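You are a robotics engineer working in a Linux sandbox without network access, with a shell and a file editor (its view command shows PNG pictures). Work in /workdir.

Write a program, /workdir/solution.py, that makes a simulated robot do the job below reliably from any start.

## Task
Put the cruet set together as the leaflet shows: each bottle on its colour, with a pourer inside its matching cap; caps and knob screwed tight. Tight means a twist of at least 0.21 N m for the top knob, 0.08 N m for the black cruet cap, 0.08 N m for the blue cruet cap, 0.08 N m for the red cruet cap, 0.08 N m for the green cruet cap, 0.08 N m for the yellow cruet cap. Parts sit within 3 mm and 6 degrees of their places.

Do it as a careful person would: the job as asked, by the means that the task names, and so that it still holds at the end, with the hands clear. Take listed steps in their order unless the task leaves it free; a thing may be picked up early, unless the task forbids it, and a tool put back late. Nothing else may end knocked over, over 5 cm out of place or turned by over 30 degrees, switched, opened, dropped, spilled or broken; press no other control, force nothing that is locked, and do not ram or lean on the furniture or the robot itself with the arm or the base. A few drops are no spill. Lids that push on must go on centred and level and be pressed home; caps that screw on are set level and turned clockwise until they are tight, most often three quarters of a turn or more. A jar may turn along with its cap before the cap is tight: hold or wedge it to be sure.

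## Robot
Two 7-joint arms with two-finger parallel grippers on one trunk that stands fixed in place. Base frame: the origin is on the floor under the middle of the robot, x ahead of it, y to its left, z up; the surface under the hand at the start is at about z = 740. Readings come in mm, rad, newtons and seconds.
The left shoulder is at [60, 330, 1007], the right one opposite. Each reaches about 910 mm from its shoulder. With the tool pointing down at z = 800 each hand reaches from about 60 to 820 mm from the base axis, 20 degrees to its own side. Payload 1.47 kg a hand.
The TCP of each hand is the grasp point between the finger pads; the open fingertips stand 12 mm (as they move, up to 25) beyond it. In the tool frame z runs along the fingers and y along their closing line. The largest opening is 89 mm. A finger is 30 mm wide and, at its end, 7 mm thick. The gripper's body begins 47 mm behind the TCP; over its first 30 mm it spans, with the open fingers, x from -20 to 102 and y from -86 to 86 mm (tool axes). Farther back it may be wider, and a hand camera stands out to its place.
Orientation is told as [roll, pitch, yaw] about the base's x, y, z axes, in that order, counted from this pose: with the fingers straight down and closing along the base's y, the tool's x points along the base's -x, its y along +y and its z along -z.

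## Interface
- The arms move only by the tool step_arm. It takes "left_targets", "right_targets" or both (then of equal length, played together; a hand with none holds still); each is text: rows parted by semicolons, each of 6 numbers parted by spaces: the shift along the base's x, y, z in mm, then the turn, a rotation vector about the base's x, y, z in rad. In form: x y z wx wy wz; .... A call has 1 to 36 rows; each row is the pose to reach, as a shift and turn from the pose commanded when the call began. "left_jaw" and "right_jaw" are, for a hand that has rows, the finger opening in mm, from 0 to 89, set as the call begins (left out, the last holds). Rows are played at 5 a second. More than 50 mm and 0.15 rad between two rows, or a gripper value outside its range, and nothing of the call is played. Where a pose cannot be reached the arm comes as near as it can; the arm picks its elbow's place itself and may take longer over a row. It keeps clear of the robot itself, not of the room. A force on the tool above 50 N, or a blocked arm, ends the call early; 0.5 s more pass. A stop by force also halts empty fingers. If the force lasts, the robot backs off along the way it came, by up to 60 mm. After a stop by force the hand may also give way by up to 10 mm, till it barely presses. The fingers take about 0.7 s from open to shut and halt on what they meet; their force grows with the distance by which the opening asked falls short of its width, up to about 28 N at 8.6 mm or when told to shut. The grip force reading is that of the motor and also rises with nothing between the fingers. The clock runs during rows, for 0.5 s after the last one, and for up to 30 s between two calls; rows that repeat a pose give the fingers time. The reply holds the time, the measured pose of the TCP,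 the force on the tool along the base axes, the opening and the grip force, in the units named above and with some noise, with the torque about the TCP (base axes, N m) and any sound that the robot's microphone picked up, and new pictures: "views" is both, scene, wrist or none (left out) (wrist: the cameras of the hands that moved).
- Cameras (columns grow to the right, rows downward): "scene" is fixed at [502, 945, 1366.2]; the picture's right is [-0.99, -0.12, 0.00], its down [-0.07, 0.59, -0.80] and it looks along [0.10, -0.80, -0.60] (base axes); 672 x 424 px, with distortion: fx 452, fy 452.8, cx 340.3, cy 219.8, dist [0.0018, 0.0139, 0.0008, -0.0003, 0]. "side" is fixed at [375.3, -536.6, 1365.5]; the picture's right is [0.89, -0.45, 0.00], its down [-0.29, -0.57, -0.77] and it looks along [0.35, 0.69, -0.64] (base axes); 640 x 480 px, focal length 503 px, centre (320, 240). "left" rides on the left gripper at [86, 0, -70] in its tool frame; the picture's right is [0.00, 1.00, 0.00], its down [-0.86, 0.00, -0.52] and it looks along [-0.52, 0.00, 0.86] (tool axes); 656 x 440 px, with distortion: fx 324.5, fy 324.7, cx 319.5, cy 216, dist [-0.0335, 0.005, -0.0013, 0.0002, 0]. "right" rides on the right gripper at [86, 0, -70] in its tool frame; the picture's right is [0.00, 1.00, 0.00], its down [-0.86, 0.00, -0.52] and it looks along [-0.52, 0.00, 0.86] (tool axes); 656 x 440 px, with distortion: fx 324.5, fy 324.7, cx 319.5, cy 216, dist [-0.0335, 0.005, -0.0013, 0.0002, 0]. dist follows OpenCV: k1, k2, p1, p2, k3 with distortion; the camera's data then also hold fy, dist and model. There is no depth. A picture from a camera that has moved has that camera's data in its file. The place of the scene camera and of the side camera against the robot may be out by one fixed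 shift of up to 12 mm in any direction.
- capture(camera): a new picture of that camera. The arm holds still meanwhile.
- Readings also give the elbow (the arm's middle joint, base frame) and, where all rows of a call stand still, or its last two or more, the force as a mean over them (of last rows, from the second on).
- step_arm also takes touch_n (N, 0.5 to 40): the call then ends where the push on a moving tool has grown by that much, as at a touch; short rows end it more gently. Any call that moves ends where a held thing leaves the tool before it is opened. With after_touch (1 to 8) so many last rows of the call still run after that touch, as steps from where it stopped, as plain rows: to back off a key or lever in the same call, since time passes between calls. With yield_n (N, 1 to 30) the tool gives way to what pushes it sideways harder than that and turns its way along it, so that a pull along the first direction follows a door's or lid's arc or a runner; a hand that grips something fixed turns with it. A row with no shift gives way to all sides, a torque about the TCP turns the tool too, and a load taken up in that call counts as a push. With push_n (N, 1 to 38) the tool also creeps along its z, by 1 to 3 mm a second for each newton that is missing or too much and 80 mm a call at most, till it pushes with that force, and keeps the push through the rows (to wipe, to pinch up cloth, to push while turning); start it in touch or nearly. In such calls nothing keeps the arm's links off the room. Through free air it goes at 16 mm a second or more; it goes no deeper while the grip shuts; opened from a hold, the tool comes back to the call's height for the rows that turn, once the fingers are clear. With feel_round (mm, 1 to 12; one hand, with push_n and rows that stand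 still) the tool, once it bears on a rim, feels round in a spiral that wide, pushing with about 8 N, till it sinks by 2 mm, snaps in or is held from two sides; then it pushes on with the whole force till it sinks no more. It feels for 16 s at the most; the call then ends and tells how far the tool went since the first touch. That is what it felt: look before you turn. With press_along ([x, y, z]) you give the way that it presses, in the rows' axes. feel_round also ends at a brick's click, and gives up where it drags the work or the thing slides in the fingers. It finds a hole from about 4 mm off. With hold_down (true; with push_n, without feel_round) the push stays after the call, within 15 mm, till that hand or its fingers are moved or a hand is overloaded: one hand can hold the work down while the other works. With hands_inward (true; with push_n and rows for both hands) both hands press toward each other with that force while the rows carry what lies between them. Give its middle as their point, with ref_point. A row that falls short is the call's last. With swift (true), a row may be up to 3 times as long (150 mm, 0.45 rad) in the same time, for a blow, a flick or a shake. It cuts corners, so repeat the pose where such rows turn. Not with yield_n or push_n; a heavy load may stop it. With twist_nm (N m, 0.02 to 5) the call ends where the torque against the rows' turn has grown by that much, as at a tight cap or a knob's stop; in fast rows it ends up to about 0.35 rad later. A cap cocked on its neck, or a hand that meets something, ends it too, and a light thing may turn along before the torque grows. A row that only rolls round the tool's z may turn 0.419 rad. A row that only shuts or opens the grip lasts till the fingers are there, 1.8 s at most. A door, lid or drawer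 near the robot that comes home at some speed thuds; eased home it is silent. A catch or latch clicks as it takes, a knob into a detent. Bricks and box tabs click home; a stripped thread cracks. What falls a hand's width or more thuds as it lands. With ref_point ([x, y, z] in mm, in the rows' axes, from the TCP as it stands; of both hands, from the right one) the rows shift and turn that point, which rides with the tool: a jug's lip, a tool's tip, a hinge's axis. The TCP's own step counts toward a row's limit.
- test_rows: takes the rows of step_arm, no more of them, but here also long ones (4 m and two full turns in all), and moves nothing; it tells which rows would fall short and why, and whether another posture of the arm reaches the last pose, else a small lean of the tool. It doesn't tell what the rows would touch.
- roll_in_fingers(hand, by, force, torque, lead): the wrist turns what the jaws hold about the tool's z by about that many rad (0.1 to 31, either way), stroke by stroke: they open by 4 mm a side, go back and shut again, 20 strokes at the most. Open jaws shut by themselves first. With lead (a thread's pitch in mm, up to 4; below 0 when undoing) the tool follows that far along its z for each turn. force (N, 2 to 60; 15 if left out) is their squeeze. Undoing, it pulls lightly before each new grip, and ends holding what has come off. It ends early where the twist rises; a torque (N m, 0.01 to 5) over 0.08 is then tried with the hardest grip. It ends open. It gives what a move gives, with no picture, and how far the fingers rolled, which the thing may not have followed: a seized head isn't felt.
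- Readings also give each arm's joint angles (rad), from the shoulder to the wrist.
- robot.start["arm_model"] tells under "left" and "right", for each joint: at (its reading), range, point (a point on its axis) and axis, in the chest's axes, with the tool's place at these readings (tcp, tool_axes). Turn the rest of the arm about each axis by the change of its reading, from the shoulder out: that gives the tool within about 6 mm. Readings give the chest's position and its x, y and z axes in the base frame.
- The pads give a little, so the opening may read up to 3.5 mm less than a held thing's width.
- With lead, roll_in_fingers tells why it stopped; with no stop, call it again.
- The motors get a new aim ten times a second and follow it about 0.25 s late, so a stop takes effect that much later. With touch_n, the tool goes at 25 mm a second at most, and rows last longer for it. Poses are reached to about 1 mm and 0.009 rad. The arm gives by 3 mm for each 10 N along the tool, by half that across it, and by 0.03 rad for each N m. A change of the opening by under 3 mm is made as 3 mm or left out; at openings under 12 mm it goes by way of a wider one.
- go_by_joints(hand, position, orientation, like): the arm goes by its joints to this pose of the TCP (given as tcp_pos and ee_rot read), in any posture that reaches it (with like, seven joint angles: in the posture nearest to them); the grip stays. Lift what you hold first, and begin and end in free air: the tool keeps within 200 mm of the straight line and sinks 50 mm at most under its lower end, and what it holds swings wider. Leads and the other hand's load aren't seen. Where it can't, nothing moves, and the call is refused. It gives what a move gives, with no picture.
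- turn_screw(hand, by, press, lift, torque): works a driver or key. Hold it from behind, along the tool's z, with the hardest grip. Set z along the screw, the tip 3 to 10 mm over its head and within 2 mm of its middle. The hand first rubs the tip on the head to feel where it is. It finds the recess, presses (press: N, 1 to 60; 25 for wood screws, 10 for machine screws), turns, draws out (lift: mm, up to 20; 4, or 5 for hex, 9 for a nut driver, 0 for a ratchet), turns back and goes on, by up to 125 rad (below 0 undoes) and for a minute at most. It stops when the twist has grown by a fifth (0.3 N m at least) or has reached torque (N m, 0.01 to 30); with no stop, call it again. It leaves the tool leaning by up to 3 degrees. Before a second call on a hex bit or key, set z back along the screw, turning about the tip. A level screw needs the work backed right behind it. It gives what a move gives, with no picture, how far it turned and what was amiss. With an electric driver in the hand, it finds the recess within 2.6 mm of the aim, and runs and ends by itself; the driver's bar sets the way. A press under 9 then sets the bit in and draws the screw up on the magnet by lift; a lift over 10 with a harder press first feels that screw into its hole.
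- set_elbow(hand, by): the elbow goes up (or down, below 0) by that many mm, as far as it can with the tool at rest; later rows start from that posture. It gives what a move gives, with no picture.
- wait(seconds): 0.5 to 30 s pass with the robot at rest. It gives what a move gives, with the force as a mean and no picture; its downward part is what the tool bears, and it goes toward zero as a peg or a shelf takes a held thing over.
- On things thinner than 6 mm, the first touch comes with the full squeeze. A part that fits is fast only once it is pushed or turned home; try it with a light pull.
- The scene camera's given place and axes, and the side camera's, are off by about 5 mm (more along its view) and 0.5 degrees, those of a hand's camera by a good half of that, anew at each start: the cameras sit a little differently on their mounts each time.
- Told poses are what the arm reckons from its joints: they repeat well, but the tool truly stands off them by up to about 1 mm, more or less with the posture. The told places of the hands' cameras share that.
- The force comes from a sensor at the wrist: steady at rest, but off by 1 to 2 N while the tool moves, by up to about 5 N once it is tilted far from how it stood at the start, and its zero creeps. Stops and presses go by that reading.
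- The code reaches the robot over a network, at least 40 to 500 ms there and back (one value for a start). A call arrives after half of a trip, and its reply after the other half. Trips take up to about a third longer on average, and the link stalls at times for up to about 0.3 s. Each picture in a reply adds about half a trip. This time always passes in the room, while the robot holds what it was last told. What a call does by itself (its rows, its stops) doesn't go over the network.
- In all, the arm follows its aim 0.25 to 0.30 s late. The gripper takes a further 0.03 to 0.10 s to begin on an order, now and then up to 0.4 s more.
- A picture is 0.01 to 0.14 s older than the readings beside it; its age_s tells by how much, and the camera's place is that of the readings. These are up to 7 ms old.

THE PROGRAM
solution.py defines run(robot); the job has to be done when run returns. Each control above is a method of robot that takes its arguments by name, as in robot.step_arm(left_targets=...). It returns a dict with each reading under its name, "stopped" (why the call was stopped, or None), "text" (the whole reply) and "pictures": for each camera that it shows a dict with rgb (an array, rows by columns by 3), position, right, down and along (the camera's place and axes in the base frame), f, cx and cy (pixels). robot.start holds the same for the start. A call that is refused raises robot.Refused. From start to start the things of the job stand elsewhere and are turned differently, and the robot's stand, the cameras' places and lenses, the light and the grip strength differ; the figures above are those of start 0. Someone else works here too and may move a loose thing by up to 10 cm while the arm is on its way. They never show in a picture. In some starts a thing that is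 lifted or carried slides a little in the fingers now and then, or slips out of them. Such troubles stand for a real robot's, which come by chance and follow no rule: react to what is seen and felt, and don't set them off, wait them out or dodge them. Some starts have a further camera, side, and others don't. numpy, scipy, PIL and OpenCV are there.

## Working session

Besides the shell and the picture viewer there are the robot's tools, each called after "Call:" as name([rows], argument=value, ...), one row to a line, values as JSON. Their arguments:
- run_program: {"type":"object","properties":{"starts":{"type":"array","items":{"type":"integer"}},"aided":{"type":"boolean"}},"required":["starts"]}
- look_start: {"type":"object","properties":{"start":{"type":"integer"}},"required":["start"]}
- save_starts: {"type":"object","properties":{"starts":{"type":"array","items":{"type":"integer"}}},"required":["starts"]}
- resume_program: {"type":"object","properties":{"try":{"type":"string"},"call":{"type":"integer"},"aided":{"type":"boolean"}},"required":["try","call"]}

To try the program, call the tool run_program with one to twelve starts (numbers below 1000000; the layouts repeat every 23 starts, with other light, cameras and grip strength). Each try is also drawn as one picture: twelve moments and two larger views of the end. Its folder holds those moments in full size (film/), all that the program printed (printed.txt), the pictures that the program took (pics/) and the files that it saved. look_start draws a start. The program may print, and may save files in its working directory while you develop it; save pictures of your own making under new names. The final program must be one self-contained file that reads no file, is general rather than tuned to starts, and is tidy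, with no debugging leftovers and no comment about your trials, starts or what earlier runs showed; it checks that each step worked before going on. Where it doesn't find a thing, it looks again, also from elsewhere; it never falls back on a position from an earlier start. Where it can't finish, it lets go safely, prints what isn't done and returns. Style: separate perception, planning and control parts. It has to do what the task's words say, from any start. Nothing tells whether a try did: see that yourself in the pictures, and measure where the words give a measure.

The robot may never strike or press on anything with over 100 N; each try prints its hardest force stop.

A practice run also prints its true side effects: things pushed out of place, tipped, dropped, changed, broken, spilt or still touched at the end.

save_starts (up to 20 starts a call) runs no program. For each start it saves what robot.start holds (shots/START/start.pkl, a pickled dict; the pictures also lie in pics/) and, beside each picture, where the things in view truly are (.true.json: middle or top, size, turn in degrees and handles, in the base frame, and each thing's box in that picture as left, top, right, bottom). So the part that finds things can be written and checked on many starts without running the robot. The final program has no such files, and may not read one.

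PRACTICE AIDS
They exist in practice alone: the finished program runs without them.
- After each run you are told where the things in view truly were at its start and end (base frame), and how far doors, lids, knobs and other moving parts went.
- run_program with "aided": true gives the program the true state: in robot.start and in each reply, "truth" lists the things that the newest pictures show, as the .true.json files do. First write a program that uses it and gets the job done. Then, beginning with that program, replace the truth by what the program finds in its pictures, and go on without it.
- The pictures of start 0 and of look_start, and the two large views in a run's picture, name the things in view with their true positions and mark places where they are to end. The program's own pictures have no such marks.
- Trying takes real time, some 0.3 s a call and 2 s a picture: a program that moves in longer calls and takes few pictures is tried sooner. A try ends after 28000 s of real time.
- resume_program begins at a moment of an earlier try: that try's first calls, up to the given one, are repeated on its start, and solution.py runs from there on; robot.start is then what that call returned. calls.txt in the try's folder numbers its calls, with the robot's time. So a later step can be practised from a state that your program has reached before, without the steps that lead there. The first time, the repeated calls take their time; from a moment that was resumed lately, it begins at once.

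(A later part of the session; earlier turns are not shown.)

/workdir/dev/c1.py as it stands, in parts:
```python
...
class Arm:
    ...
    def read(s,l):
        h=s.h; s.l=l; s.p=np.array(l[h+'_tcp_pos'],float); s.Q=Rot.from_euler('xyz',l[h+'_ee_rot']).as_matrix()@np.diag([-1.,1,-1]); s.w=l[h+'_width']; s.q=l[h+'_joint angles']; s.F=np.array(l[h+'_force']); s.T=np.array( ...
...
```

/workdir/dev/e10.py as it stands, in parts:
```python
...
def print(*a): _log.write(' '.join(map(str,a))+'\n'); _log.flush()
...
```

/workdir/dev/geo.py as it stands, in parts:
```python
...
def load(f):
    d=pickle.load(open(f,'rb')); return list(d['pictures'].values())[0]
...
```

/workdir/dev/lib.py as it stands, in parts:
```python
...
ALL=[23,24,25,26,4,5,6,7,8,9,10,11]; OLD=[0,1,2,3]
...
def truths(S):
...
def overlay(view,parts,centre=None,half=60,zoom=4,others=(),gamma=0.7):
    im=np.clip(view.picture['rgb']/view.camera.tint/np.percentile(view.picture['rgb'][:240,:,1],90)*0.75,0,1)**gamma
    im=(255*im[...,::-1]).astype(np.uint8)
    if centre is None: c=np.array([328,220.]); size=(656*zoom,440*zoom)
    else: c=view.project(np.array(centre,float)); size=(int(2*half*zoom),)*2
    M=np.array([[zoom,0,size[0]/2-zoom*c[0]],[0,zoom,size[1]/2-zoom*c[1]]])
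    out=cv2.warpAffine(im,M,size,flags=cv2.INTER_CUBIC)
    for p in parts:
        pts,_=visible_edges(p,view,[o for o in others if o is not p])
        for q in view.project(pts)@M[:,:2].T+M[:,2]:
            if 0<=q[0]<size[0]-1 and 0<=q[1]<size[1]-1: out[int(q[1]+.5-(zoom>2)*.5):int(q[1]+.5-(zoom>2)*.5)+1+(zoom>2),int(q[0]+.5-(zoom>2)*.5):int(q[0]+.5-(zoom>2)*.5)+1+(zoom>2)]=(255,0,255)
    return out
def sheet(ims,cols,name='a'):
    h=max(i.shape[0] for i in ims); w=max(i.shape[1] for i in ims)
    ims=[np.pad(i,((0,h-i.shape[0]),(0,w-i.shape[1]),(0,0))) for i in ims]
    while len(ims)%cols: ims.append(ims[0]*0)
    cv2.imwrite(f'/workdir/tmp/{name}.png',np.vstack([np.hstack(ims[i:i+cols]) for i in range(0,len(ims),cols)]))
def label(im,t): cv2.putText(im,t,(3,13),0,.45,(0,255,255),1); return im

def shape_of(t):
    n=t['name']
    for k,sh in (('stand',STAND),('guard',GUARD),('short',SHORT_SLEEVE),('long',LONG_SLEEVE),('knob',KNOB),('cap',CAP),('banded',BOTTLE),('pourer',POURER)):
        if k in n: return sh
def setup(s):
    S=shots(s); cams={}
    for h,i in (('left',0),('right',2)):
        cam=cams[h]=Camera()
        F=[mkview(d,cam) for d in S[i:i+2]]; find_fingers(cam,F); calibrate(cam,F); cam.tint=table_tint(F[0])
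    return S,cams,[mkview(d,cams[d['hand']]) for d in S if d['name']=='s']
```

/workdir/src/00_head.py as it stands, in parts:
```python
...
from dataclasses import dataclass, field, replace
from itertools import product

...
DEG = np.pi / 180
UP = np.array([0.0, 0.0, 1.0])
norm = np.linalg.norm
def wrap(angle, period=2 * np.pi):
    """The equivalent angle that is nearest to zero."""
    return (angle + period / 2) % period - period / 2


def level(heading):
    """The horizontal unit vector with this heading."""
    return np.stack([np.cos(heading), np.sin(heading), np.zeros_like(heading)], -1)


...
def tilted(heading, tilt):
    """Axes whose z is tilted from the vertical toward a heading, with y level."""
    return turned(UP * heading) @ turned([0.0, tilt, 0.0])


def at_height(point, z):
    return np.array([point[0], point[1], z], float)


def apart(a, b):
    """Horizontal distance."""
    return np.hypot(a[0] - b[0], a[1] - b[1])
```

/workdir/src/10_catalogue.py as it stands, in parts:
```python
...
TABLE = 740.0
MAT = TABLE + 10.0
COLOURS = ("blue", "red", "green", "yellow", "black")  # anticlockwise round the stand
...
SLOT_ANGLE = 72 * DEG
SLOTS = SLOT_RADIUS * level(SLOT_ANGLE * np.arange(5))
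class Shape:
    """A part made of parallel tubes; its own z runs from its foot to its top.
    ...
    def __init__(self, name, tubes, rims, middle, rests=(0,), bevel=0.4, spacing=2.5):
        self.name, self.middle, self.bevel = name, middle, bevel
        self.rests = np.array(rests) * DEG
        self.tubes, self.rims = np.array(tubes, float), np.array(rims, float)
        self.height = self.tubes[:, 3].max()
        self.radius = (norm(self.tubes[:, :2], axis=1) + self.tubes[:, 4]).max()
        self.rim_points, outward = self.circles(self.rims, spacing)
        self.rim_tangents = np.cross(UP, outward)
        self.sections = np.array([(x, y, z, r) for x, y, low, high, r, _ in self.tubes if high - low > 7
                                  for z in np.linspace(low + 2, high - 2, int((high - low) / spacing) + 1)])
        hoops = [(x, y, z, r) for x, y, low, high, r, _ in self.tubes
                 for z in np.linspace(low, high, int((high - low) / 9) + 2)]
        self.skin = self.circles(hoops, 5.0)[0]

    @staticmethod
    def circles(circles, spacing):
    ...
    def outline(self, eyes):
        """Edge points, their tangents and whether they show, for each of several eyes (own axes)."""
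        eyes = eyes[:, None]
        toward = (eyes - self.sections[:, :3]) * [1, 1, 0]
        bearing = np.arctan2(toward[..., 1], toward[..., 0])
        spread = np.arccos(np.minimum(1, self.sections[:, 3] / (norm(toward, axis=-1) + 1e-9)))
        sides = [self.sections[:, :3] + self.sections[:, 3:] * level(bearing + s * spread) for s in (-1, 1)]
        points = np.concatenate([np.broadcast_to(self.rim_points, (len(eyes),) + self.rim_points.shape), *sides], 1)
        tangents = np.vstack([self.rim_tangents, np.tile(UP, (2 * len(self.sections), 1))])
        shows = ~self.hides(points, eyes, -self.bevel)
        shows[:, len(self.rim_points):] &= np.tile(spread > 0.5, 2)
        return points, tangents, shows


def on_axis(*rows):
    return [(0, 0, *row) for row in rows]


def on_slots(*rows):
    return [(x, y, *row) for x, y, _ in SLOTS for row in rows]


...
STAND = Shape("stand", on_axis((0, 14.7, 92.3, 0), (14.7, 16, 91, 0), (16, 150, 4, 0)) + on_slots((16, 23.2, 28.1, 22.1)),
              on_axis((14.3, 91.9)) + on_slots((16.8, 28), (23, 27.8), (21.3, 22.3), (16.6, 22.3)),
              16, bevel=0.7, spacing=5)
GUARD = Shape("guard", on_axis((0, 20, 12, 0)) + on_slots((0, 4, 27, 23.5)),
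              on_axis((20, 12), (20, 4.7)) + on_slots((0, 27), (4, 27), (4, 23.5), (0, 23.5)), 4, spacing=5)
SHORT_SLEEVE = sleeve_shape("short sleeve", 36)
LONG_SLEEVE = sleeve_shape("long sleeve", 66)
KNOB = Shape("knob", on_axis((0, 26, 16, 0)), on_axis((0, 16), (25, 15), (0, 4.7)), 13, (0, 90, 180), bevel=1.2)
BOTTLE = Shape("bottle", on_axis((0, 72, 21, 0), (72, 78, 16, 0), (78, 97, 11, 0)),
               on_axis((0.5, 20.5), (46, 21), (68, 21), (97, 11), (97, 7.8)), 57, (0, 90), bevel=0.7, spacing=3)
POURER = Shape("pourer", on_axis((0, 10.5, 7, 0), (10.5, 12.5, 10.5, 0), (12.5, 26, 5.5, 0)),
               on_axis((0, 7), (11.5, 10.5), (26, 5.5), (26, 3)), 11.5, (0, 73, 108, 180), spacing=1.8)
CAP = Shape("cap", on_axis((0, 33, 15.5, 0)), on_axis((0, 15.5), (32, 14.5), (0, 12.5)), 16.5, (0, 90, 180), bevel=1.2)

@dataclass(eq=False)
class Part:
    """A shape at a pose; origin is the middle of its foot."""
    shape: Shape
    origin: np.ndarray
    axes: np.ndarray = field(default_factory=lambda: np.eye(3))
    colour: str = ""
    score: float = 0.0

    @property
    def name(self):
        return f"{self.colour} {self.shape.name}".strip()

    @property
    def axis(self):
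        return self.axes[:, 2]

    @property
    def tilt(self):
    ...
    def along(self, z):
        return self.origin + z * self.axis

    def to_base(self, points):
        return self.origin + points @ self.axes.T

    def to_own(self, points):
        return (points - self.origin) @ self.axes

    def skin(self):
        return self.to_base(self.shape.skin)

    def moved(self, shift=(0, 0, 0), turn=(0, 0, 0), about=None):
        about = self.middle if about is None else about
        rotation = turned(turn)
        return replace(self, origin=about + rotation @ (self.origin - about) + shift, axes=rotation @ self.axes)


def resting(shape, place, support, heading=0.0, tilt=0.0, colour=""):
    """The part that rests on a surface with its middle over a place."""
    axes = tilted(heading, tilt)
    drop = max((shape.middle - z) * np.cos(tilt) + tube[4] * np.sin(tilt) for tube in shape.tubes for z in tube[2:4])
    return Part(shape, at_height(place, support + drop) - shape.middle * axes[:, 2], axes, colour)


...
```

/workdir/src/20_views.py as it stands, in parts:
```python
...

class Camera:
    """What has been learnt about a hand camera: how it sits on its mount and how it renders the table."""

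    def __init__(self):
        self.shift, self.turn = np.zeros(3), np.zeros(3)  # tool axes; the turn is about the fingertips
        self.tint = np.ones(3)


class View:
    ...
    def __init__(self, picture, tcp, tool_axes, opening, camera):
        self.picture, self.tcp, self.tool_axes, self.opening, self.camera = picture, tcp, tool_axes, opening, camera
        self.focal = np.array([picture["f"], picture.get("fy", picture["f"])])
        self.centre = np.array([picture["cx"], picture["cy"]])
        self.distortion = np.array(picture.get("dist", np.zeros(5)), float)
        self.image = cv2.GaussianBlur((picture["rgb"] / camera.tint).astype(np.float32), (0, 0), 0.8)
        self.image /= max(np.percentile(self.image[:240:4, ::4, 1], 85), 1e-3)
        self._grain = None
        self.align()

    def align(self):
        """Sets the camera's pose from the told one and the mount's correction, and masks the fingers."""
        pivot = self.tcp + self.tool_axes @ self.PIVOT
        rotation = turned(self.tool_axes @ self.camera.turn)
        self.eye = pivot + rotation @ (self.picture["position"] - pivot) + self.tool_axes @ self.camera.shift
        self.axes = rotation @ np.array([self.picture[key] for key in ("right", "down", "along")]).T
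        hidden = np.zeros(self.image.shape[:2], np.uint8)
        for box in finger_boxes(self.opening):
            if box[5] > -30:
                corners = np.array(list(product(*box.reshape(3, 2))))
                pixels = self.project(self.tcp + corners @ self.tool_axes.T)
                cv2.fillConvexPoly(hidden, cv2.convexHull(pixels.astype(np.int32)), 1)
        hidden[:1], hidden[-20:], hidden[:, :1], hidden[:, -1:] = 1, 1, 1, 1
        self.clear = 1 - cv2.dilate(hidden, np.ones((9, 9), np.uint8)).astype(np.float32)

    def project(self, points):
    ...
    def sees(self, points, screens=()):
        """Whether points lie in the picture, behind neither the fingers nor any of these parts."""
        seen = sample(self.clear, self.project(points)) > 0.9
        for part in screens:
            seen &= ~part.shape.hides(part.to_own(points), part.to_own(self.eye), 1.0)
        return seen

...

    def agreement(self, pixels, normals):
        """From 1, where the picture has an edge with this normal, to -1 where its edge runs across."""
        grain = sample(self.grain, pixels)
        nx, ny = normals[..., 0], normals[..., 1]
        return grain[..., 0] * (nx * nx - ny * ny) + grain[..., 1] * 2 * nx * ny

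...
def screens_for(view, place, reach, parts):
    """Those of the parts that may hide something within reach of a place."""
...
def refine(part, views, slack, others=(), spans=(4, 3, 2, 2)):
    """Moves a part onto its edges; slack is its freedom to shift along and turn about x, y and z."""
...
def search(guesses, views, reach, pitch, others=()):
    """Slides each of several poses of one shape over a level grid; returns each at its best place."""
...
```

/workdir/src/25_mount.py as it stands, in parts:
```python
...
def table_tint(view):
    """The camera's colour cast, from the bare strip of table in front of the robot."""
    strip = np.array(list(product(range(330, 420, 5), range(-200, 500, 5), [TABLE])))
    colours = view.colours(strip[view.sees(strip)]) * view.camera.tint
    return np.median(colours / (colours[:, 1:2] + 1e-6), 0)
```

```bash
cd /workdir && python - <<'E'
p='src/25_mount.py'; s=open(p).read()
s=s.replace('''    """The camera's colour cast, from the bare strip of table in front of the robot."""''','''    """How the camera renders the bare strip of table in front of the robot."""''')
s=s.replace('''    colours = view.colours(strip[view.sees(strip)]) * view.camera.tint
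    return np.median(colours / (colours[:, 1:2] + 1e-6), 0)
''','''    return np.percentile(view.colours(strip[view.sees(strip)]), 65, axis=0) * view.camera.tint
''')
open(p,'w').write(s)
p='src/20_views.py'; s=open(p).read()
s=s.replace("        self.tint = np.ones(3)\n","        self.tint = np.full(3, 128.0)\n")
s=s.replace("        self.image /= max(np.percentile(self.image[:240:4, ::4, 1], 85), 1e-3)\n        self._grain = None\n","")
a=s.index("    @property\n    def grain"); b=s.index("    def agreement")
s=s[:a]+'''    @cached_property
    def grain(self):
        return grain_of(self.image, self.noise)

    @cached_property
    def noise(self):
        return np.median(gradients(self.image[:240])[2][::3, ::3])

    def covered(self, parts, margin=0):
        """The pixels that these parts cover."""
        mask = np.zeros(self.clear.shape, np.uint8)
        for part in parts:
            for hull in part.shape.hulls:
                cv2.fillConvexPoly(mask, cv2.convexHull(np.rint(self.project(part.to_base(hull))).astype(np.int32)), 1)
        return grown(mask, margin)

'''+s[b:]
s=s.replace("self.clear = 1 - cv2.dilate(hidden, np.ones((9, 9), np.uint8)).astype(np.float32)","self.clear = 1 - grown(hidden, 4).astype(np.float32)")
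s=s.replace('''class Camera:''','''def grown(mask, pixels):
    return cv2.dilate(mask, cv2.getStructuringElement(cv2.MORPH_ELLIPSE, (2 * pixels + 1,) * 2))


def ramp(values, zero, one):
    return np.clip((values - zero) / (one - zero), 0, 1)


def gradients(image):
    """The colour gradient's square, times the cosine and sine of twice its angle, and alone."""
    tone = np.log(image + 0.15)
    grey = tone.mean(2, keepdims=True)
    tone = grey + 1.5 * cv2.GaussianBlur(tone - grey, (0, 0), 0.8)
    gx, gy = (cv2.Sobel(tone, -1, *order, scale=0.125) for order in ((1, 0), (0, 1)))
    xx, yy, xy = (a @ np.full(3, 1 / 3, np.float32) for a in (gx * gx, gy * gy, gx * gy))
    return xx - yy, 2 * xy, xx + yy


def grain_of(image, noise):
    """Edge direction at each pixel as cosine and sine of twice its angle, fading where it is flat."""
    cosine, sine, square = gradients(image)
    return np.dstack([cosine, sine]) / (square + 0.015 ** 2 + 4 * noise)[..., None]


# Hue and its tolerance in degrees, and the saturations between which each paint lies.
PAINTS = {"red": (0, 16, 0.38, 2), "yellow": (51, 11, 0.45, 2), "green": (128, 38, 0.25, 2), "blue": (224, 18, 0.48, 2),
          "wood": (30, 12, 0.22, 0.82), "mat": (210, 35, 0.13, 0.5)}


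def paint(colours, name):
    """How much each colour looks like a paint, from 0 to 1; the table's colour is (1, 1, 1)."""
    hue, saturation, value = cv2.cvtColor(colours.reshape(1, -1, 3), cv2.COLOR_RGB2HSV).reshape(colours.shape).T
    if name == "black":
        like = ramp(value, 0.6, 0.42) * ramp(saturation * value, 0.1, 0.06) * (value > 0)
    elif name == "pale":
        like = ramp(value, 0.35, 0.55) * ramp(saturation, 0.24, 0.14)
    else:
        middle, tolerance, least, most = PAINTS[name]
        like = (ramp(abs(wrap(hue - middle, 360)), tolerance + 3, tolerance - 3)
                * ramp(saturation, least - 0.05, least + 0.05) * ramp(saturation, most + 0.05, most - 0.05))
    return like.T


class Camera:''')
open(p,'w').write(s)
p='src/00_head.py'; s=open(p).read()
s=s.replace("from itertools import product","from functools import cached_property\nfrom itertools import product")
open(p,'w').write(s)
p='src/10_catalogue.py'; s=open(p).read()
s=s.replace('''        self.skin = self.circles(hoops, 5.0)[0]
''','''        self.skin = self.circles(hoops, 5.0)[0]
        self.hulls = [self.circles([(x, y, low, r), (x, y, high, r)], r / 3)[0] for x, y, low, high, r, _ in self.tubes]
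''')
s=s.replace('''for z in np.linspace(low + 2, high - 2, int((high - low) / spacing) + 1)])''','''for z in np.linspace(low + 2, high - 2, int((high - low) / spacing) + 1)]).reshape(-1, 4)''')
s=s.replace('''def on_axis(*rows):''','''class Slab:
    """A flat box that lies on its own xy plane; lines: (x, y, x, y) drawn on it."""

    def __init__(self, name, size, lines=()):
        self.name, self.half, self.height, self.middle = name, np.array(size) / 2, size[2], size[2] / 2
        self.radius = norm(self.half[:2])
        x, y, _ = self.half
        sides = [(-x, -y, x, -y), (x, -y, x, y), (x, y, -x, y), (-x, y, -x, -y)]
        self.skin = self.strokes(sides, 4)[0]
        self.rim_points, self.rim_tangents = self.strokes([*sides, *lines], 9)
        self.hulls = [np.array(list(product((-x, x), (-y, y), (0, self.height))))]

    def strokes(self, lines, spacing):
        ends = np.insert(np.array(lines, float).reshape(-1, 2, 2), 2, self.height, axis=2)
        points = [np.linspace(a, b, int(norm(b - a) / spacing), endpoint=False) for a, b in ends]
        return np.vstack(points), np.vstack([np.tile((b - a) / norm(b - a), (len(p), 1)) for p, (a, b) in zip(points, ends)])

    def hides(self, points, eye, swell):
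        start, ray = points - self.middle * UP, eye - points + 1e-9
        a, b = (-self.half - swell - start) / ray, (self.half + swell - start) / ray
        return np.maximum(np.minimum(a, b).max(-1), 0.01) < np.maximum(a, b).min(-1)

    def outline(self, eyes):
        points = np.broadcast_to(self.rim_points, (len(eyes),) + self.rim_points.shape)
        return points, self.rim_tangents, np.ones(points.shape[:2], bool)

    def distance(self, points):
        return box_distance(abs(points - self.middle * UP) - self.half)


def on_axis(*rows):''')
s=s.replace('''        return points, tangents, shows

''','''        return points, tangents, shows

    def distance(self, points):
        """How far each point (own axes) is from the shape, negative inside."""
        x, y, low, high, outer, inner = self.tubes.T
        off, z = np.hypot(points[..., :1] - x, points[..., 1:2] - y), points[..., 2:]
        across = np.maximum(off - outer, np.where(inner > 0, inner - off, -np.inf))
        return box_distance(np.stack([across, np.maximum(low - z, z - high)], -1)).min(-1)

''',1)
s=s.replace('''

@dataclass(eq=False)
class Part:''','''PEG = Shape("peg", on_axis((0, 20, 4, 0)), on_axis((20, 3.8)), 10, spacing=2)
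HOLDER = Shape("holder", on_axis((0, 6, 11, 7.6)), on_axis((0, 11), (6, 11), (6, 7.6)), 3, spacing=2)
LEFT_MAT = Slab("left mat", (299, 230, 10))
RIGHT_MAT = Slab("right mat", (299, 289, 10))
FITTINGS = {LEFT_MAT: [(PEG, -105, y) for y in (2, 72)], RIGHT_MAT: [(HOLDER, x, -46) for x in range(-120, 121, 60)]}
LEAFLET = Slab("leaflet", (298, 420, 2), [(-140.5, -200, -140.5, 200), (-54, -200, -54, 200), (-140, 0, -54, 0)])
LEAFLET_LEAN = 60 * DEG


@dataclass(eq=False)
class Part:''')
open(p,'w').write(s)
p='src/00_head.py'; s=open(p).read()
s+='''def box_distance(excess):
    """Distance from a box, negative inside, given how far a point exceeds it along each axis."""
    return norm(np.maximum(excess, 0), axis=-1) + np.minimum(excess.max(-1), 0)


'''
open(p,'w').write(s)
E
cat > src/30_finding.py <<'E'
# --------------------------------------------------------------------------------------------
# Perception: finding things anywhere on the table
# --------------------------------------------------------------------------------------------

SLIDE = (4, 4, 0, 0, 0, 0)  # freedoms for refine()
SLIDE_AND_TURN = (4, 4, 0, 0, 0, 0.1)
LOOSE = (4, 4, 1.0, 0.03, 0.03, 0.2)


class Chart:
    """A level grid on which several views are laid over each other, leaving out what known things cover."""

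    def __init__(self, views, known=(), pitch=2.0, low=(320, -400), high=(900, 760)):
        self.pitch = pitch
        self.grid = np.dstack(np.meshgrid(*(np.arange(a, b, pitch) for a, b in zip(low, high)), indexing="ij"))
        self.masks = {view: view.clear * (1 - view.covered(known, 3)) for view in views}

    def blend(self, z, layer):
        """The mean, over the views, of layer(view, its picture laid flat at this height)."""
        points = np.insert(self.grid, 2, z, axis=2)
        total, count = 0, 0.3
        for view, mask in self.masks.items():
            pixels = view.project(points).astype(np.float32)
            seen = cv2.remap(mask, pixels, None, cv2.INTER_LINEAR)[..., None]
            flat = cv2.remap(view.image, pixels, None, cv2.INTER_LINEAR, borderMode=cv2.BORDER_REPLICATE)
            total, count = total + seen * np.atleast_3d(layer(view, flat)), count + seen
        return np.squeeze(total / count)

    def painted(self, z, name):
        return self.blend(z, lambda view, flat: paint(flat, name))

    def polar(self, reach):
        line = self.pitch * np.arange(-int(reach / self.pitch) - 2, int(reach / self.pitch) + 3)
        return np.hypot(line[:, None], line), np.arctan2(line[:, None], line)

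    def mean_round(self, values, inner, outer):
        """The mean of the values over a ring round each cell."""
        off, _ = self.polar(outer)
        ring = (off >= inner) & (off <= outer)
        return cv2.filter2D(values, -1, ring / ring.sum(), borderType=cv2.BORDER_CONSTANT)

    def circles(self, z, *radii):
        """How well each cell fits as the middle of level circles at this height."""
        grain = self.blend(z, lambda view, flat: grain_of(flat, view.noise))
        off, angle = self.polar(max(radii))
        ring = sum(ramp(abs(off - radius), self.pitch, 0) for radius in radii)
        return sum(cv2.filter2D(grain[..., i], -1, wave(2 * angle) * ring / ring.sum(), borderType=cv2.BORDER_CONSTANT)
                   for i, wave in enumerate((np.cos, np.sin)))

    def peaks(self, values, least, count, spacing=14):
        """The places of the highest local maxima."""
        found = (values > least) & (values >= ndimage.maximum_filter(values, 2 * int(spacing / self.pitch) + 1))
        return self.grid[found][np.argsort(-values[found])[:count]]


def best(parts, count=1):
    return sorted(parts, key=lambda part: -part.score)[:count]


def headings(period, step):
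    return np.arange(0, period, step) * DEG


def find_mats(views):
    """The two mats, left one first."""
    chart = Chart(views, pitch=4.0)
    like = chart.painted(MAT, "mat") - 0.4
    mats = []
    for shape in (RIGHT_MAT, LEFT_MAT):
        side = chart.grid[..., 1] > mats[0].origin[1] + 250 if mats else abs(chart.grid[..., 1] + 50) < 210
        fit = cv2.blur(like, tuple(np.rint(2 * shape.half[1::-1] / chart.pitch).astype(int)), borderType=cv2.BORDER_CONSTANT)
        for place in chart.peaks(fit * side, 0.05, 1):
            guesses = [Part(shape, at_height(place, TABLE), tilted(h, 0)) for h in np.arange(-12, 12.1, 1.0) * DEG]
            mats.append(refine(best(search(guesses, views, 20, 2))[0], views, SLIDE_AND_TURN))
    return mats[::-1]


def fittings_of(mats):
    return [Part(shape, mat.to_base(np.array([x, y, mat.shape.height])))
            for mat in mats for shape, x, y in FITTINGS[mat.shape]]


def find_leaflet(views, mats):
    """The leaflet leans behind the gap between the mats."""
    foot = np.mean([mat.origin for mat in mats], 0) + [175, 20, 4]
    guesses = []
    for heading, aside in product(np.arange(-5, 5.1, 0.5) * DEG, (-40, 0, 40)):
        axes = tilted(heading, -LEAFLET_LEAN)
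        guesses.append(Part(LEAFLET, foot + [0, aside, 0] + axes[:, 0] * LEAFLET.half[0], axes))
    return refine(best(search(guesses, views, 30, 2))[0], views, SLIDE_AND_TURN)


def supports(place, reach, mats):
    """The heights on which something within reach of a place may rest."""
    inside = max((-(abs(mat.to_own(at_height(place, 0)))[:2] - mat.shape.half[:2]).max() for mat in mats), default=-np.inf)
    return [MAT] * int(inside > -reach) + [TABLE] * int(inside < reach)


def paint_share(points, name, views, others=()):
    """The share of these points that shows in a paint."""
    colours = [view.colours(points[view.sees(points, others)]) for view in views]
    return paint(np.vstack([*colours, np.zeros((2, 3))]).astype(np.float32), name).mean()


def slot_colour_fit(stand, views):
    """How well the colours round the stand's slots agree with its heading."""
    ring = 25 * level(headings(360, 12)) + 22 * UP
    return np.mean([paint_share(stand.to_base(slot + ring), colour, views) for slot, colour in zip(SLOTS, COLOURS)])


def find_stand(views, shape=STAND):
    """The stand, bare or as the shape that it has with parts on it."""
    chart = Chart(views, pitch=1.5)
    wood = chart.painted(TABLE + 15, "wood")
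    disc = chart.mean_round(wood, 0, 92) - chart.mean_round(wood, 98, 115)
    places = chart.peaks(np.maximum(disc, 0) * chart.circles(TABLE + 14.3, 92), 0.01, 3)
    found = [best(search([Part(shape, at_height(place, TABLE), tilted(h, 0)) for h in headings(72, 2)], views, 4, 1))[0]
             for place in places]
    for stand in best(found):
        stand = refine(stand, views, SLIDE_AND_TURN)
        return max((stand.moved(turn=UP * k * SLOT_ANGLE) for k in range(5)), key=lambda s: slot_colour_fit(s, views))
    return None


def find_guard(views, known, mats):
    chart = Chart(views, known, pitch=1.5)
    rings = np.maximum(chart.circles(MAT + 3, 23.5, 27), chart.circles(TABLE + 4, 23.5, 27))
    found = []
    for place in chart.peaks(chart.mean_round(np.maximum(rings, 0) ** 3, 55, 61), 0, 3):
        guesses = [resting(GUARD, place, z, h) for z in supports(place, 60, mats) for h in headings(72, 2)]
        found += best(search(guesses, views, 6, 1.5, known))
    found = [refine(guard, views, (4, 4, 3, 0.05, 0.05, 0.1), known, (5, 4, 3, 2, 2)) for guard in best(found)]
    return [guard for guard in found if guard.score > 0.3]


def band_share(bottle, colour, views, others):
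    """The share of a bottle's band that shows in a colour."""
    outward = level(headings(360, 15)) @ bottle.axes.T
    colours = [np.zeros((3, 3))]
    for view in views:
        ray = view.eye - bottle.middle
        facing = outward[outward @ ray > 21 + 0.25 * norm(ray)]
        points = np.vstack([bottle.along(z) + 21 * facing for z in (50, 57, 64)])
        colours.append(view.colours(points[view.sees(points, screens_for(view, bottle.middle, 25, others))]))
    return paint(np.vstack(colours).astype(np.float32), colour).mean()


def paint_fit(part, name, chart):
    """How much more of the part's silhouette than of its surroundings shows in a paint."""
    sums = np.zeros((2, 2))
    for view, mask in chart.masks.items():
        inside = view.covered([part])
        for i, region in enumerate((inside, grown(inside, 7) - grown(inside, 2))):
            colours = view.image[region * mask > 0]
            sums[i] += (paint(colours, name).sum(), len(colours)) if len(colours) else (0, 0)
    fill, spill = sums[:, 0] / (sums[:, 1] + 100)
    return fill, spill


def likeness(part, chart, others):
    """How well edges and paint together bear out a part."""
    if part.shape is BOTTLE:
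        fit = min(1.0, 2 * band_share(part, part.colour, chart.masks, others))
    elif part.shape is POURER:
        fit = 1 - paint_fit(part, "mat", chart)[0]
    else:
        fill, spill = paint_fit(part, paint_of(part.shape, part.colour), chart)
        fit = fill - spill
    return part.score * np.sqrt(max(fit, 0))


def paint_of(shape, colour):
    return colour or {KNOB: "black", POURER: "pale"}.get(shape, "wood")


def fit_near(shape, colour, place, tilts, reach, chart, known, mats):
    """The best pose of a shape that rests near a place."""
    views = [view for view in chart.masks if view.sees(at_height(place, MAT + 10) + 20 * level(headings(360, 90))).any()]
    step = min(20, 500 / shape.height)
    found = []
    for tilt in tilts:
        turns = headings(360, step) if abs(np.sin(tilt)) > 0.1 else [0.0]
        for support in supports(place, reach + 8, mats):
            guesses = [resting(shape, place, support, h, tilt, colour) for h in turns]
            found += best(search(guesses, views, reach, 1.5, known), 2)
    found = [refine(part, views, LOOSE, known, (3, 2, 2)) for part in best(found, 4)]
    return best([replace(part, score=likeness(part, chart, known)) for part in found])[0]


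def overlap(a, b):
    return min(a.shape.distance(a.to_own(b.skin())).min(), b.shape.distance(b.to_own(a.middle))) < -4


def accept(candidates, wanted, least):
    """The best candidates that are wanted and do not overlap; they are struck off the wanted list."""
    chosen = []
    for part in best(candidates, len(candidates)):
        if part.score > least and (part.shape, part.colour) in wanted and not any(overlap(part, c) for c in chosen):
            wanted.remove((part.shape, part.colour))
            chosen.append(part)
    return chosen


def find_parts(views, wanted, known, mats):
    """Finds loose parts, the big ones first; wanted lists (shape, colour), known what else stands there."""
    wanted = list(wanted)
    found = accept(find_guard(views, known, mats), wanted, 0) if (GUARD, "") in wanted else []

    colours = [colour for shape, colour in wanted if shape is BOTTLE]
    if colours:
        chart, candidates = Chart(views, pitch=1.5), []
        for support in (TABLE, MAT):
            for place in chart.peaks(chart.circles(support + BOTTLE.height, 7.8, 11), 0.15, 8):
                bottle = refine(resting(BOTTLE, place, support), views, LOOSE, known, (3, 2, 2))
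                for colour in colours:
                    bottle.colour = colour
                    candidates.append(replace(bottle, score=likeness(bottle, chart, known)))
        DEBUG(candidates)
        found += accept([c for c in candidates if not any(overlap(c, k) for k in known)], wanted, 0.25)

    chart, candidates = Chart(views, known + found), []
    for name in {paint_of(*kind) for kind in wanted} - {"pale"}:
        wood = name == "wood"
        blobs = chart.painted(MAT + (4 if wood else 11), name)
        blobs = chart.mean_round(blobs, 0, 10 if wood else 16) - chart.mean_round(blobs, 36, 42)
        for place, (shape, colour) in product(chart.peaks(blobs, 0.2, 4), set(wanted)):
            if paint_of(shape, colour) == name and shape is not GUARD:
                reach = 22 if shape is LONG_SLEEVE else 12
                candidates.append(fit_near(shape, colour, place, shape.rests, reach, chart, known + found, mats))
    DEBUG(candidates)
    found += accept(candidates, wanted, 0.25)

    if (POURER, "") in wanted:
        chart = Chart(views, known + found, pitch=1.5)
        busy = chart.blend(MAT + 6, lambda view, flat: norm(grain_of(flat, view.noise + 2e-4), axis=2) * (1 - paint(flat, "mat")))
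        places = chart.peaks(chart.mean_round(busy, 0, 12) - chart.mean_round(busy, 20, 26), 0.05, 12)
        candidates = [fit_near(POURER, "", place, POURER.rests, 7, chart, known + found, mats) for place in places]
        DEBUG(candidates)
        found += accept(candidates, wanted, 0.25)
    return found


E
cat >> dev/lib.py <<'E'
CANDS=[]
def DEBUG(c): CANDS.extend(c)
KIT=[(SHORT_SLEEVE,''),(GUARD,''),(LONG_SLEEVE,''),(KNOB,'')]+[(BOTTLE,c) for c in COLOURS]+[(POURER,'')]*5+[(CAP,c) for c in COLOURS]
def brief(p): return '%s(%d,%d,%d t%d %.2f)'%(p.name.replace(' sleeve','').replace(' bottle','B').replace(' cap','C').replace('pourer','P'),*p.middle.round(),round(p.tilt/DEG),p.score)
E
cat > dev/t9.py <<'E'
exec(open('/workdir/dev/lib.py').read())
cv2.setNumThreads(1)
def one(s):
    S,cams,V=setup(s); T=[time.time()]; CANDS.clear()
    mats=find_mats(V); T.append(time.time()); leaf=find_leaflet(V,mats); T.append(time.time()); st=find_stand(V); T.append(time.time())
    F=find_parts(V,KIT,[st,leaf],mats); T.append(time.time())
    rej=[c for c in best(CANDS,99) if c not in F and c.score>.2 and not any(c.shape is f.shape and c.colour==f.colour and norm(c.middle-f.middle)<12 for f in F)]
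    pickle.dump([(p.shape.name,p.origin,p.axes,p.colour) for p in mats+[leaf,st]+F],open(f'/workdir/data/found{s}.pkl','wb'))
    bad=[t['name']+str(t['centre'])+str(t['tilt']) for t in truths(S) if shape_of(t) not in (None,STAND,GUARD) and not any(f.shape is shape_of(t) and norm(f.along(f.shape.height/2)-t['centre'])<3.5 and (abs(f.tilt/DEG-t['tilt'])<8) for f in F)]
    return '%d n=%d t=%s fixed %s\n   low %s\n   rej %s\n   BAD %s'%(s,len(F),np.diff(T).round(),[round(float(p.score),2) for p in mats+[leaf,st]],' '.join(map(brief,best(F,99)[-5:])),' '.join(map(brief,rej[:5])),bad)
from multiprocessing import Pool
with Pool(2) as p:
    for r in p.imap(one,[int(a) for a in sys.argv[1:]] or ALL): print(r)
E
export OMP_NUM_THREADS=1 OPENBLAS_NUM_THREADS=1; time python dev/t9.py
```

```text
23 n=16 t=[ 1.  1.  2. 11.] fixed [0.78, 0.52, 0.63, 0.84]
   low blackB(690,-69,806 t0 0.65) knob(511,375,763 t2 0.64) blackC(441,-178,756 t90 0.58) P(600,-48,762 t1 0.43) P(762,-102,762 t2 0.34)
   rej blackC(511,375,766 t0 0.47) knob(441,-178,756 t89 0.42) short(554,571,759 t1 0.37) long(483,518,773 t2 0.27) P(438,-201,750 t74 0.25)
   BAD ['pourer[456.0, -80.0, 753.0]0', 'pourer[748.0, -162.0, 763.0]0', 'pourer[797.0, -62.0, 750.0]73']
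24 n=19 t=[ 1.  1.  2. 12.] fixed [0.78, 0.57, 0.76, 0.86]
   low P(570,32,761 t1 0.55) P(595,-21,761 t1 0.50) P(527,-86,762 t1 0.48) P(683,-118,761 t0 0.40) P(430,29,750 t107 0.26)
   rej blackC(509,426,767 t3 0.59) knob(555,-133,764 t2 0.54) short(476,591,768 t1 0.52) long(546,626,773 t1 0.26) blackC(638,-364,755 t90 0.22)
   BAD ['pourer[429.0, 36.0, 750.0]108']
25 n=19 t=[ 0.  1.  2. 10.] fixed [0.71, 0.65, 0.7, 0.86]
   low P(637,-47,763 t1 0.52) blackC(443,-133,755 t89 0.50) P(711,-66,763 t1 0.50) P(435,-29,750 t73 0.34) P(455,627,754 t179 0.34)
   rej blackC(510,426,767 t2 0.56) short(534,625,758 t1 0.44) long(456,637,773 t0 0.40) P(805,-1,751 t109 0.31) knob(440,-131,757 t89 0.29)
   BAD ['pourer[805.0, -3.0, 750.0]108']
26 n=19 t=[ 0.  0.  2. 10.] fixed [0.77, 0.66, 0.76, 0.87]
   low redB(725,94,797 t1 0.62) P(516,-53,762 t0 0.55) P(623,-73,762 t1 0.51) P(609,-196,762 t1 0.51) P(675,-120,762 t1 0.50)
   rej knob(555,-183,765 t1 0.55) blackC(533,371,766 t0 0.54) short(529,569,758 t1 0.38) long(564,602,749 t90 0.32) blackC(799,-406,755 t88 0.27)
   BAD []
4 n=17 t=[ 0.  1.  2. 11.] fixed [0.82, 0.67, 0.79, 0.9]
   low redB(745,104,797 t0 0.69) blackC(438,-73,755 t91 0.65) P(653,-147,761 t0 0.55) P(589,-106,762 t0 0.48) P(708,-146,761 t0 0.43)
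   rej blackC(510,326,766 t1 0.61) short(581,525,758 t0 0.46) knob(440,-72,755 t90 0.40) long(629,515,748 t90 0.33) P(606,520,750 t74 0.22)
   BAD ['pourer[742.0, -210.0, 763.0]0', 'pourer[458.0, -137.0, 753.0]0']
5 n=19 t=[ 0.  1.  2. 10.] fixed [0.86, 0.6, 0.76, 0.89]
   low P(723,31,763 t1 0.53) P(617,20,762 t1 0.53) P(761,37,762 t2 0.46) P(572,-76,762 t0 0.44) P(487,32,763 t2 0.44)
   rej knob(521,-99,763 t1 0.57) blackC(511,426,763 t178 0.54) short(570,637,758 t1 0.45) long(503,495,783 t1 0.36) P(820,134,750 t108 0.31)
   BAD []
6 n=16 t=[ 0.  0.  2. 10.] fixed [0.78, 0.7, 0.7, 0.84]
   low blackB(686,-131,807 t0 0.66) redB(781,97,796 t1 0.59) blackC(646,-198,767 t0 0.58) P(704,-209,761 t1 0.46) P(768,-141,761 t1 0.39)
   rej blackC(562,276,765 t1 0.57) knob(645,-198,765 t2 0.47) short(559,379,768 t0 0.39) long(673,305,783 t1 0.31) P(685,487,750 t74 0.23)
   BAD ['pourer[584.0, -237.0, 763.0]0', 'pourer[538.0, -167.0, 763.0]0', 'pourer[792.0, -190.0, 763.0]0']
7 n=19 t=[ 0.  1.  2. 11.] fixed [0.74, 0.66, 0.78, 0.89]
   low P(648,-86,761 t0 0.59) P(613,-40,761 t0 0.59) blackC(584,-131,767 t1 0.57) P(747,-82,762 t0 0.55) P(753,-19,761 t1 0.54)
   rej blackC(509,375,763 t178 0.56) short(457,586,758 t1 0.53) knob(584,-131,764 t2 0.44) long(499,558,773 t3 0.39) redB(486,-162,807 t1 0.31)
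   BAD []
8 n=18 t=[ 0.  1.  2. 10.] fixed [0.72, 0.66, 0.7, 0.86]
   low P(631,-231,761 t1 0.58) P(714,-192,761 t1 0.54) blackC(480,-134,765 t178 0.53) P(529,-245,761 t1 0.52) P(555,-288,762 t0 0.47)
   rej blackC(509,273,765 t3 0.67) short(474,476,757 t2 0.49) knob(480,-135,764 t2 0.46) long(501,492,749 t92 0.30) redB(473,-246,771 t90 0.21)
   BAD ['pourer[634.0, -297.0, 763.0]0', 'black cruet cap[481.0, -133.0, 766.0]0']
9 n=19 t=[ 0.  0.  2. 11.] fixed [0.81, 0.61, 0.68, 0.88]
   low P(581,-17,763 t1 0.53) P(527,-31,763 t1 0.51) P(554,-73,763 t1 0.48) P(636,-77,762 t1 0.47) P(628,-116,762 t1 0.47)
   rej blackC(600,363,766 t1 0.58) knob(660,-24,765 t1 0.55) short(662,575,759 t0 0.49) long(633,473,784 t1 0.35) redB(548,-177,808 t1 0.21)
   BAD []
10 n=19 t=[ 0.  1.  2. 11.] fixed [0.71, 0.65, 0.76, 0.75]
   low P(674,6,763 t1 0.59) P(476,-1,763 t1 0.55) P(725,28,763 t0 0.53) P(469,85,763 t1 0.47) P(779,55,751 t72 0.41)
   rej blackC(631,464,766 t2 0.63) knob(667,98,764 t0 0.55) short(473,555,768 t3 0.50) long(481,668,783 t1 0.42) P(831,110,750 t108 0.26)
   BAD []
11 n=17 t=[ 0.  0.  2. 11.] fixed [0.8, 0.6, 0.67, 0.86]
   low short(677,456,769 t1 0.65) blackC(756,-231,768 t1 0.59) P(660,-152,764 t0 0.51) P(540,-174,762 t1 0.48) P(813,-237,763 t1 0.40)
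   rej blackC(562,276,767 t1 0.52) short(576,442,767 t1 0.43) knob(756,-232,764 t1 0.43) long(677,455,773 t0 0.34)
   BAD ['pourer[704.0, -237.0, 763.0]0', 'pourer[665.0, -220.0, 763.0]0']
real	1m22.584s
user	2m36.741s
sys	0m4.546s
```

```bash
cd /workdir && cat >> dev/lib.py <<'E'
def found(s):
    SH={v.name:v for v in globals().values() if isinstance(v,(Shape,Slab))}
    F=[Part(SH[n],o,a,c) for n,o,a,c in pickle.load(open(f'/workdir/data/found{s}.pkl','rb'))]
    return F+fittings_of(F[:2])
def oblique(p,V,F,want):
    W=[v for v in V if v.sees(p.skin(),[f for f in F if f is not p and f.shape is BOTTLE]).mean()>.95] or V
    return min(W,key=lambda v:abs(np.arctan2(apart(v.eye,p.middle),300)/DEG-want))
E
cat > dev/t10.py <<'E'
exec(open('/workdir/dev/lib.py').read())
ims=[]
S,cams,V=setup(25); F=found(25); S,cams,V2=setup(5); F2=found(5)
def show(p,V,F,w,half=25):
    v=oblique(p,V,F,w); ims.append(label(overlay(v,[p],p.along(p.shape.height/2),half,150/half),p.name))
for sh in (KNOB,CAP,POURER,HOLDER,PEG,SHORT_SLEEVE):
    p=[f for f in F2 if f.shape is sh][0]; show(p,V2,F2,10); show(p,V2,F2,40)
for p in [f for f in F if f.shape is POURER and 1<f.tilt<2]+[f for f in F if f.shape is CAP and f.tilt>1]: show(p,V,F,0); show(p,V,F,40)
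p=[f for f in F2 if f.shape is BOTTLE][0]; show(p,V2,F2,15,50); show(p,V2,F2,40,75)
sheet(ims,6)
E
python dev/t10.py
```

```text
(no output)
```

View /workdir/tmp/a.png

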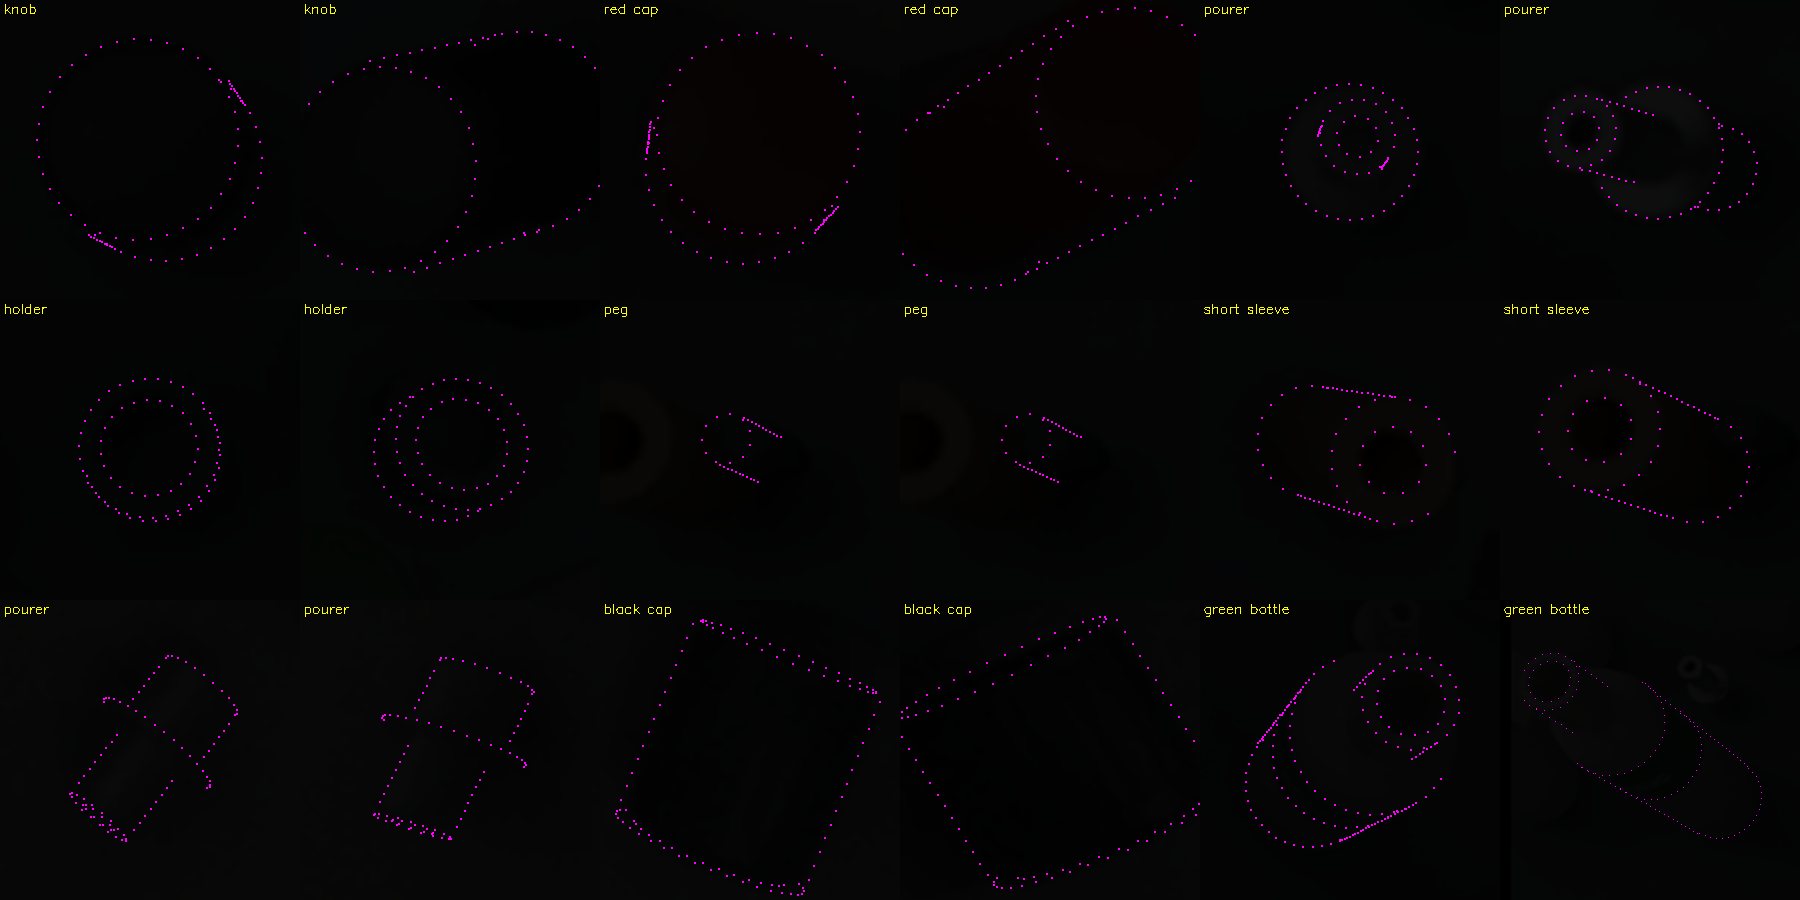

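```bash
cd /workdir && sed -i "s#/np.percentile(view.picture\['rgb'\]\[:240,:,1\],90)\*0.75#*0.7#" dev/lib.py && sed -i 's/half=25/half=30/' dev/t10.py && python dev/t10.py
```

```text
(no output)
```

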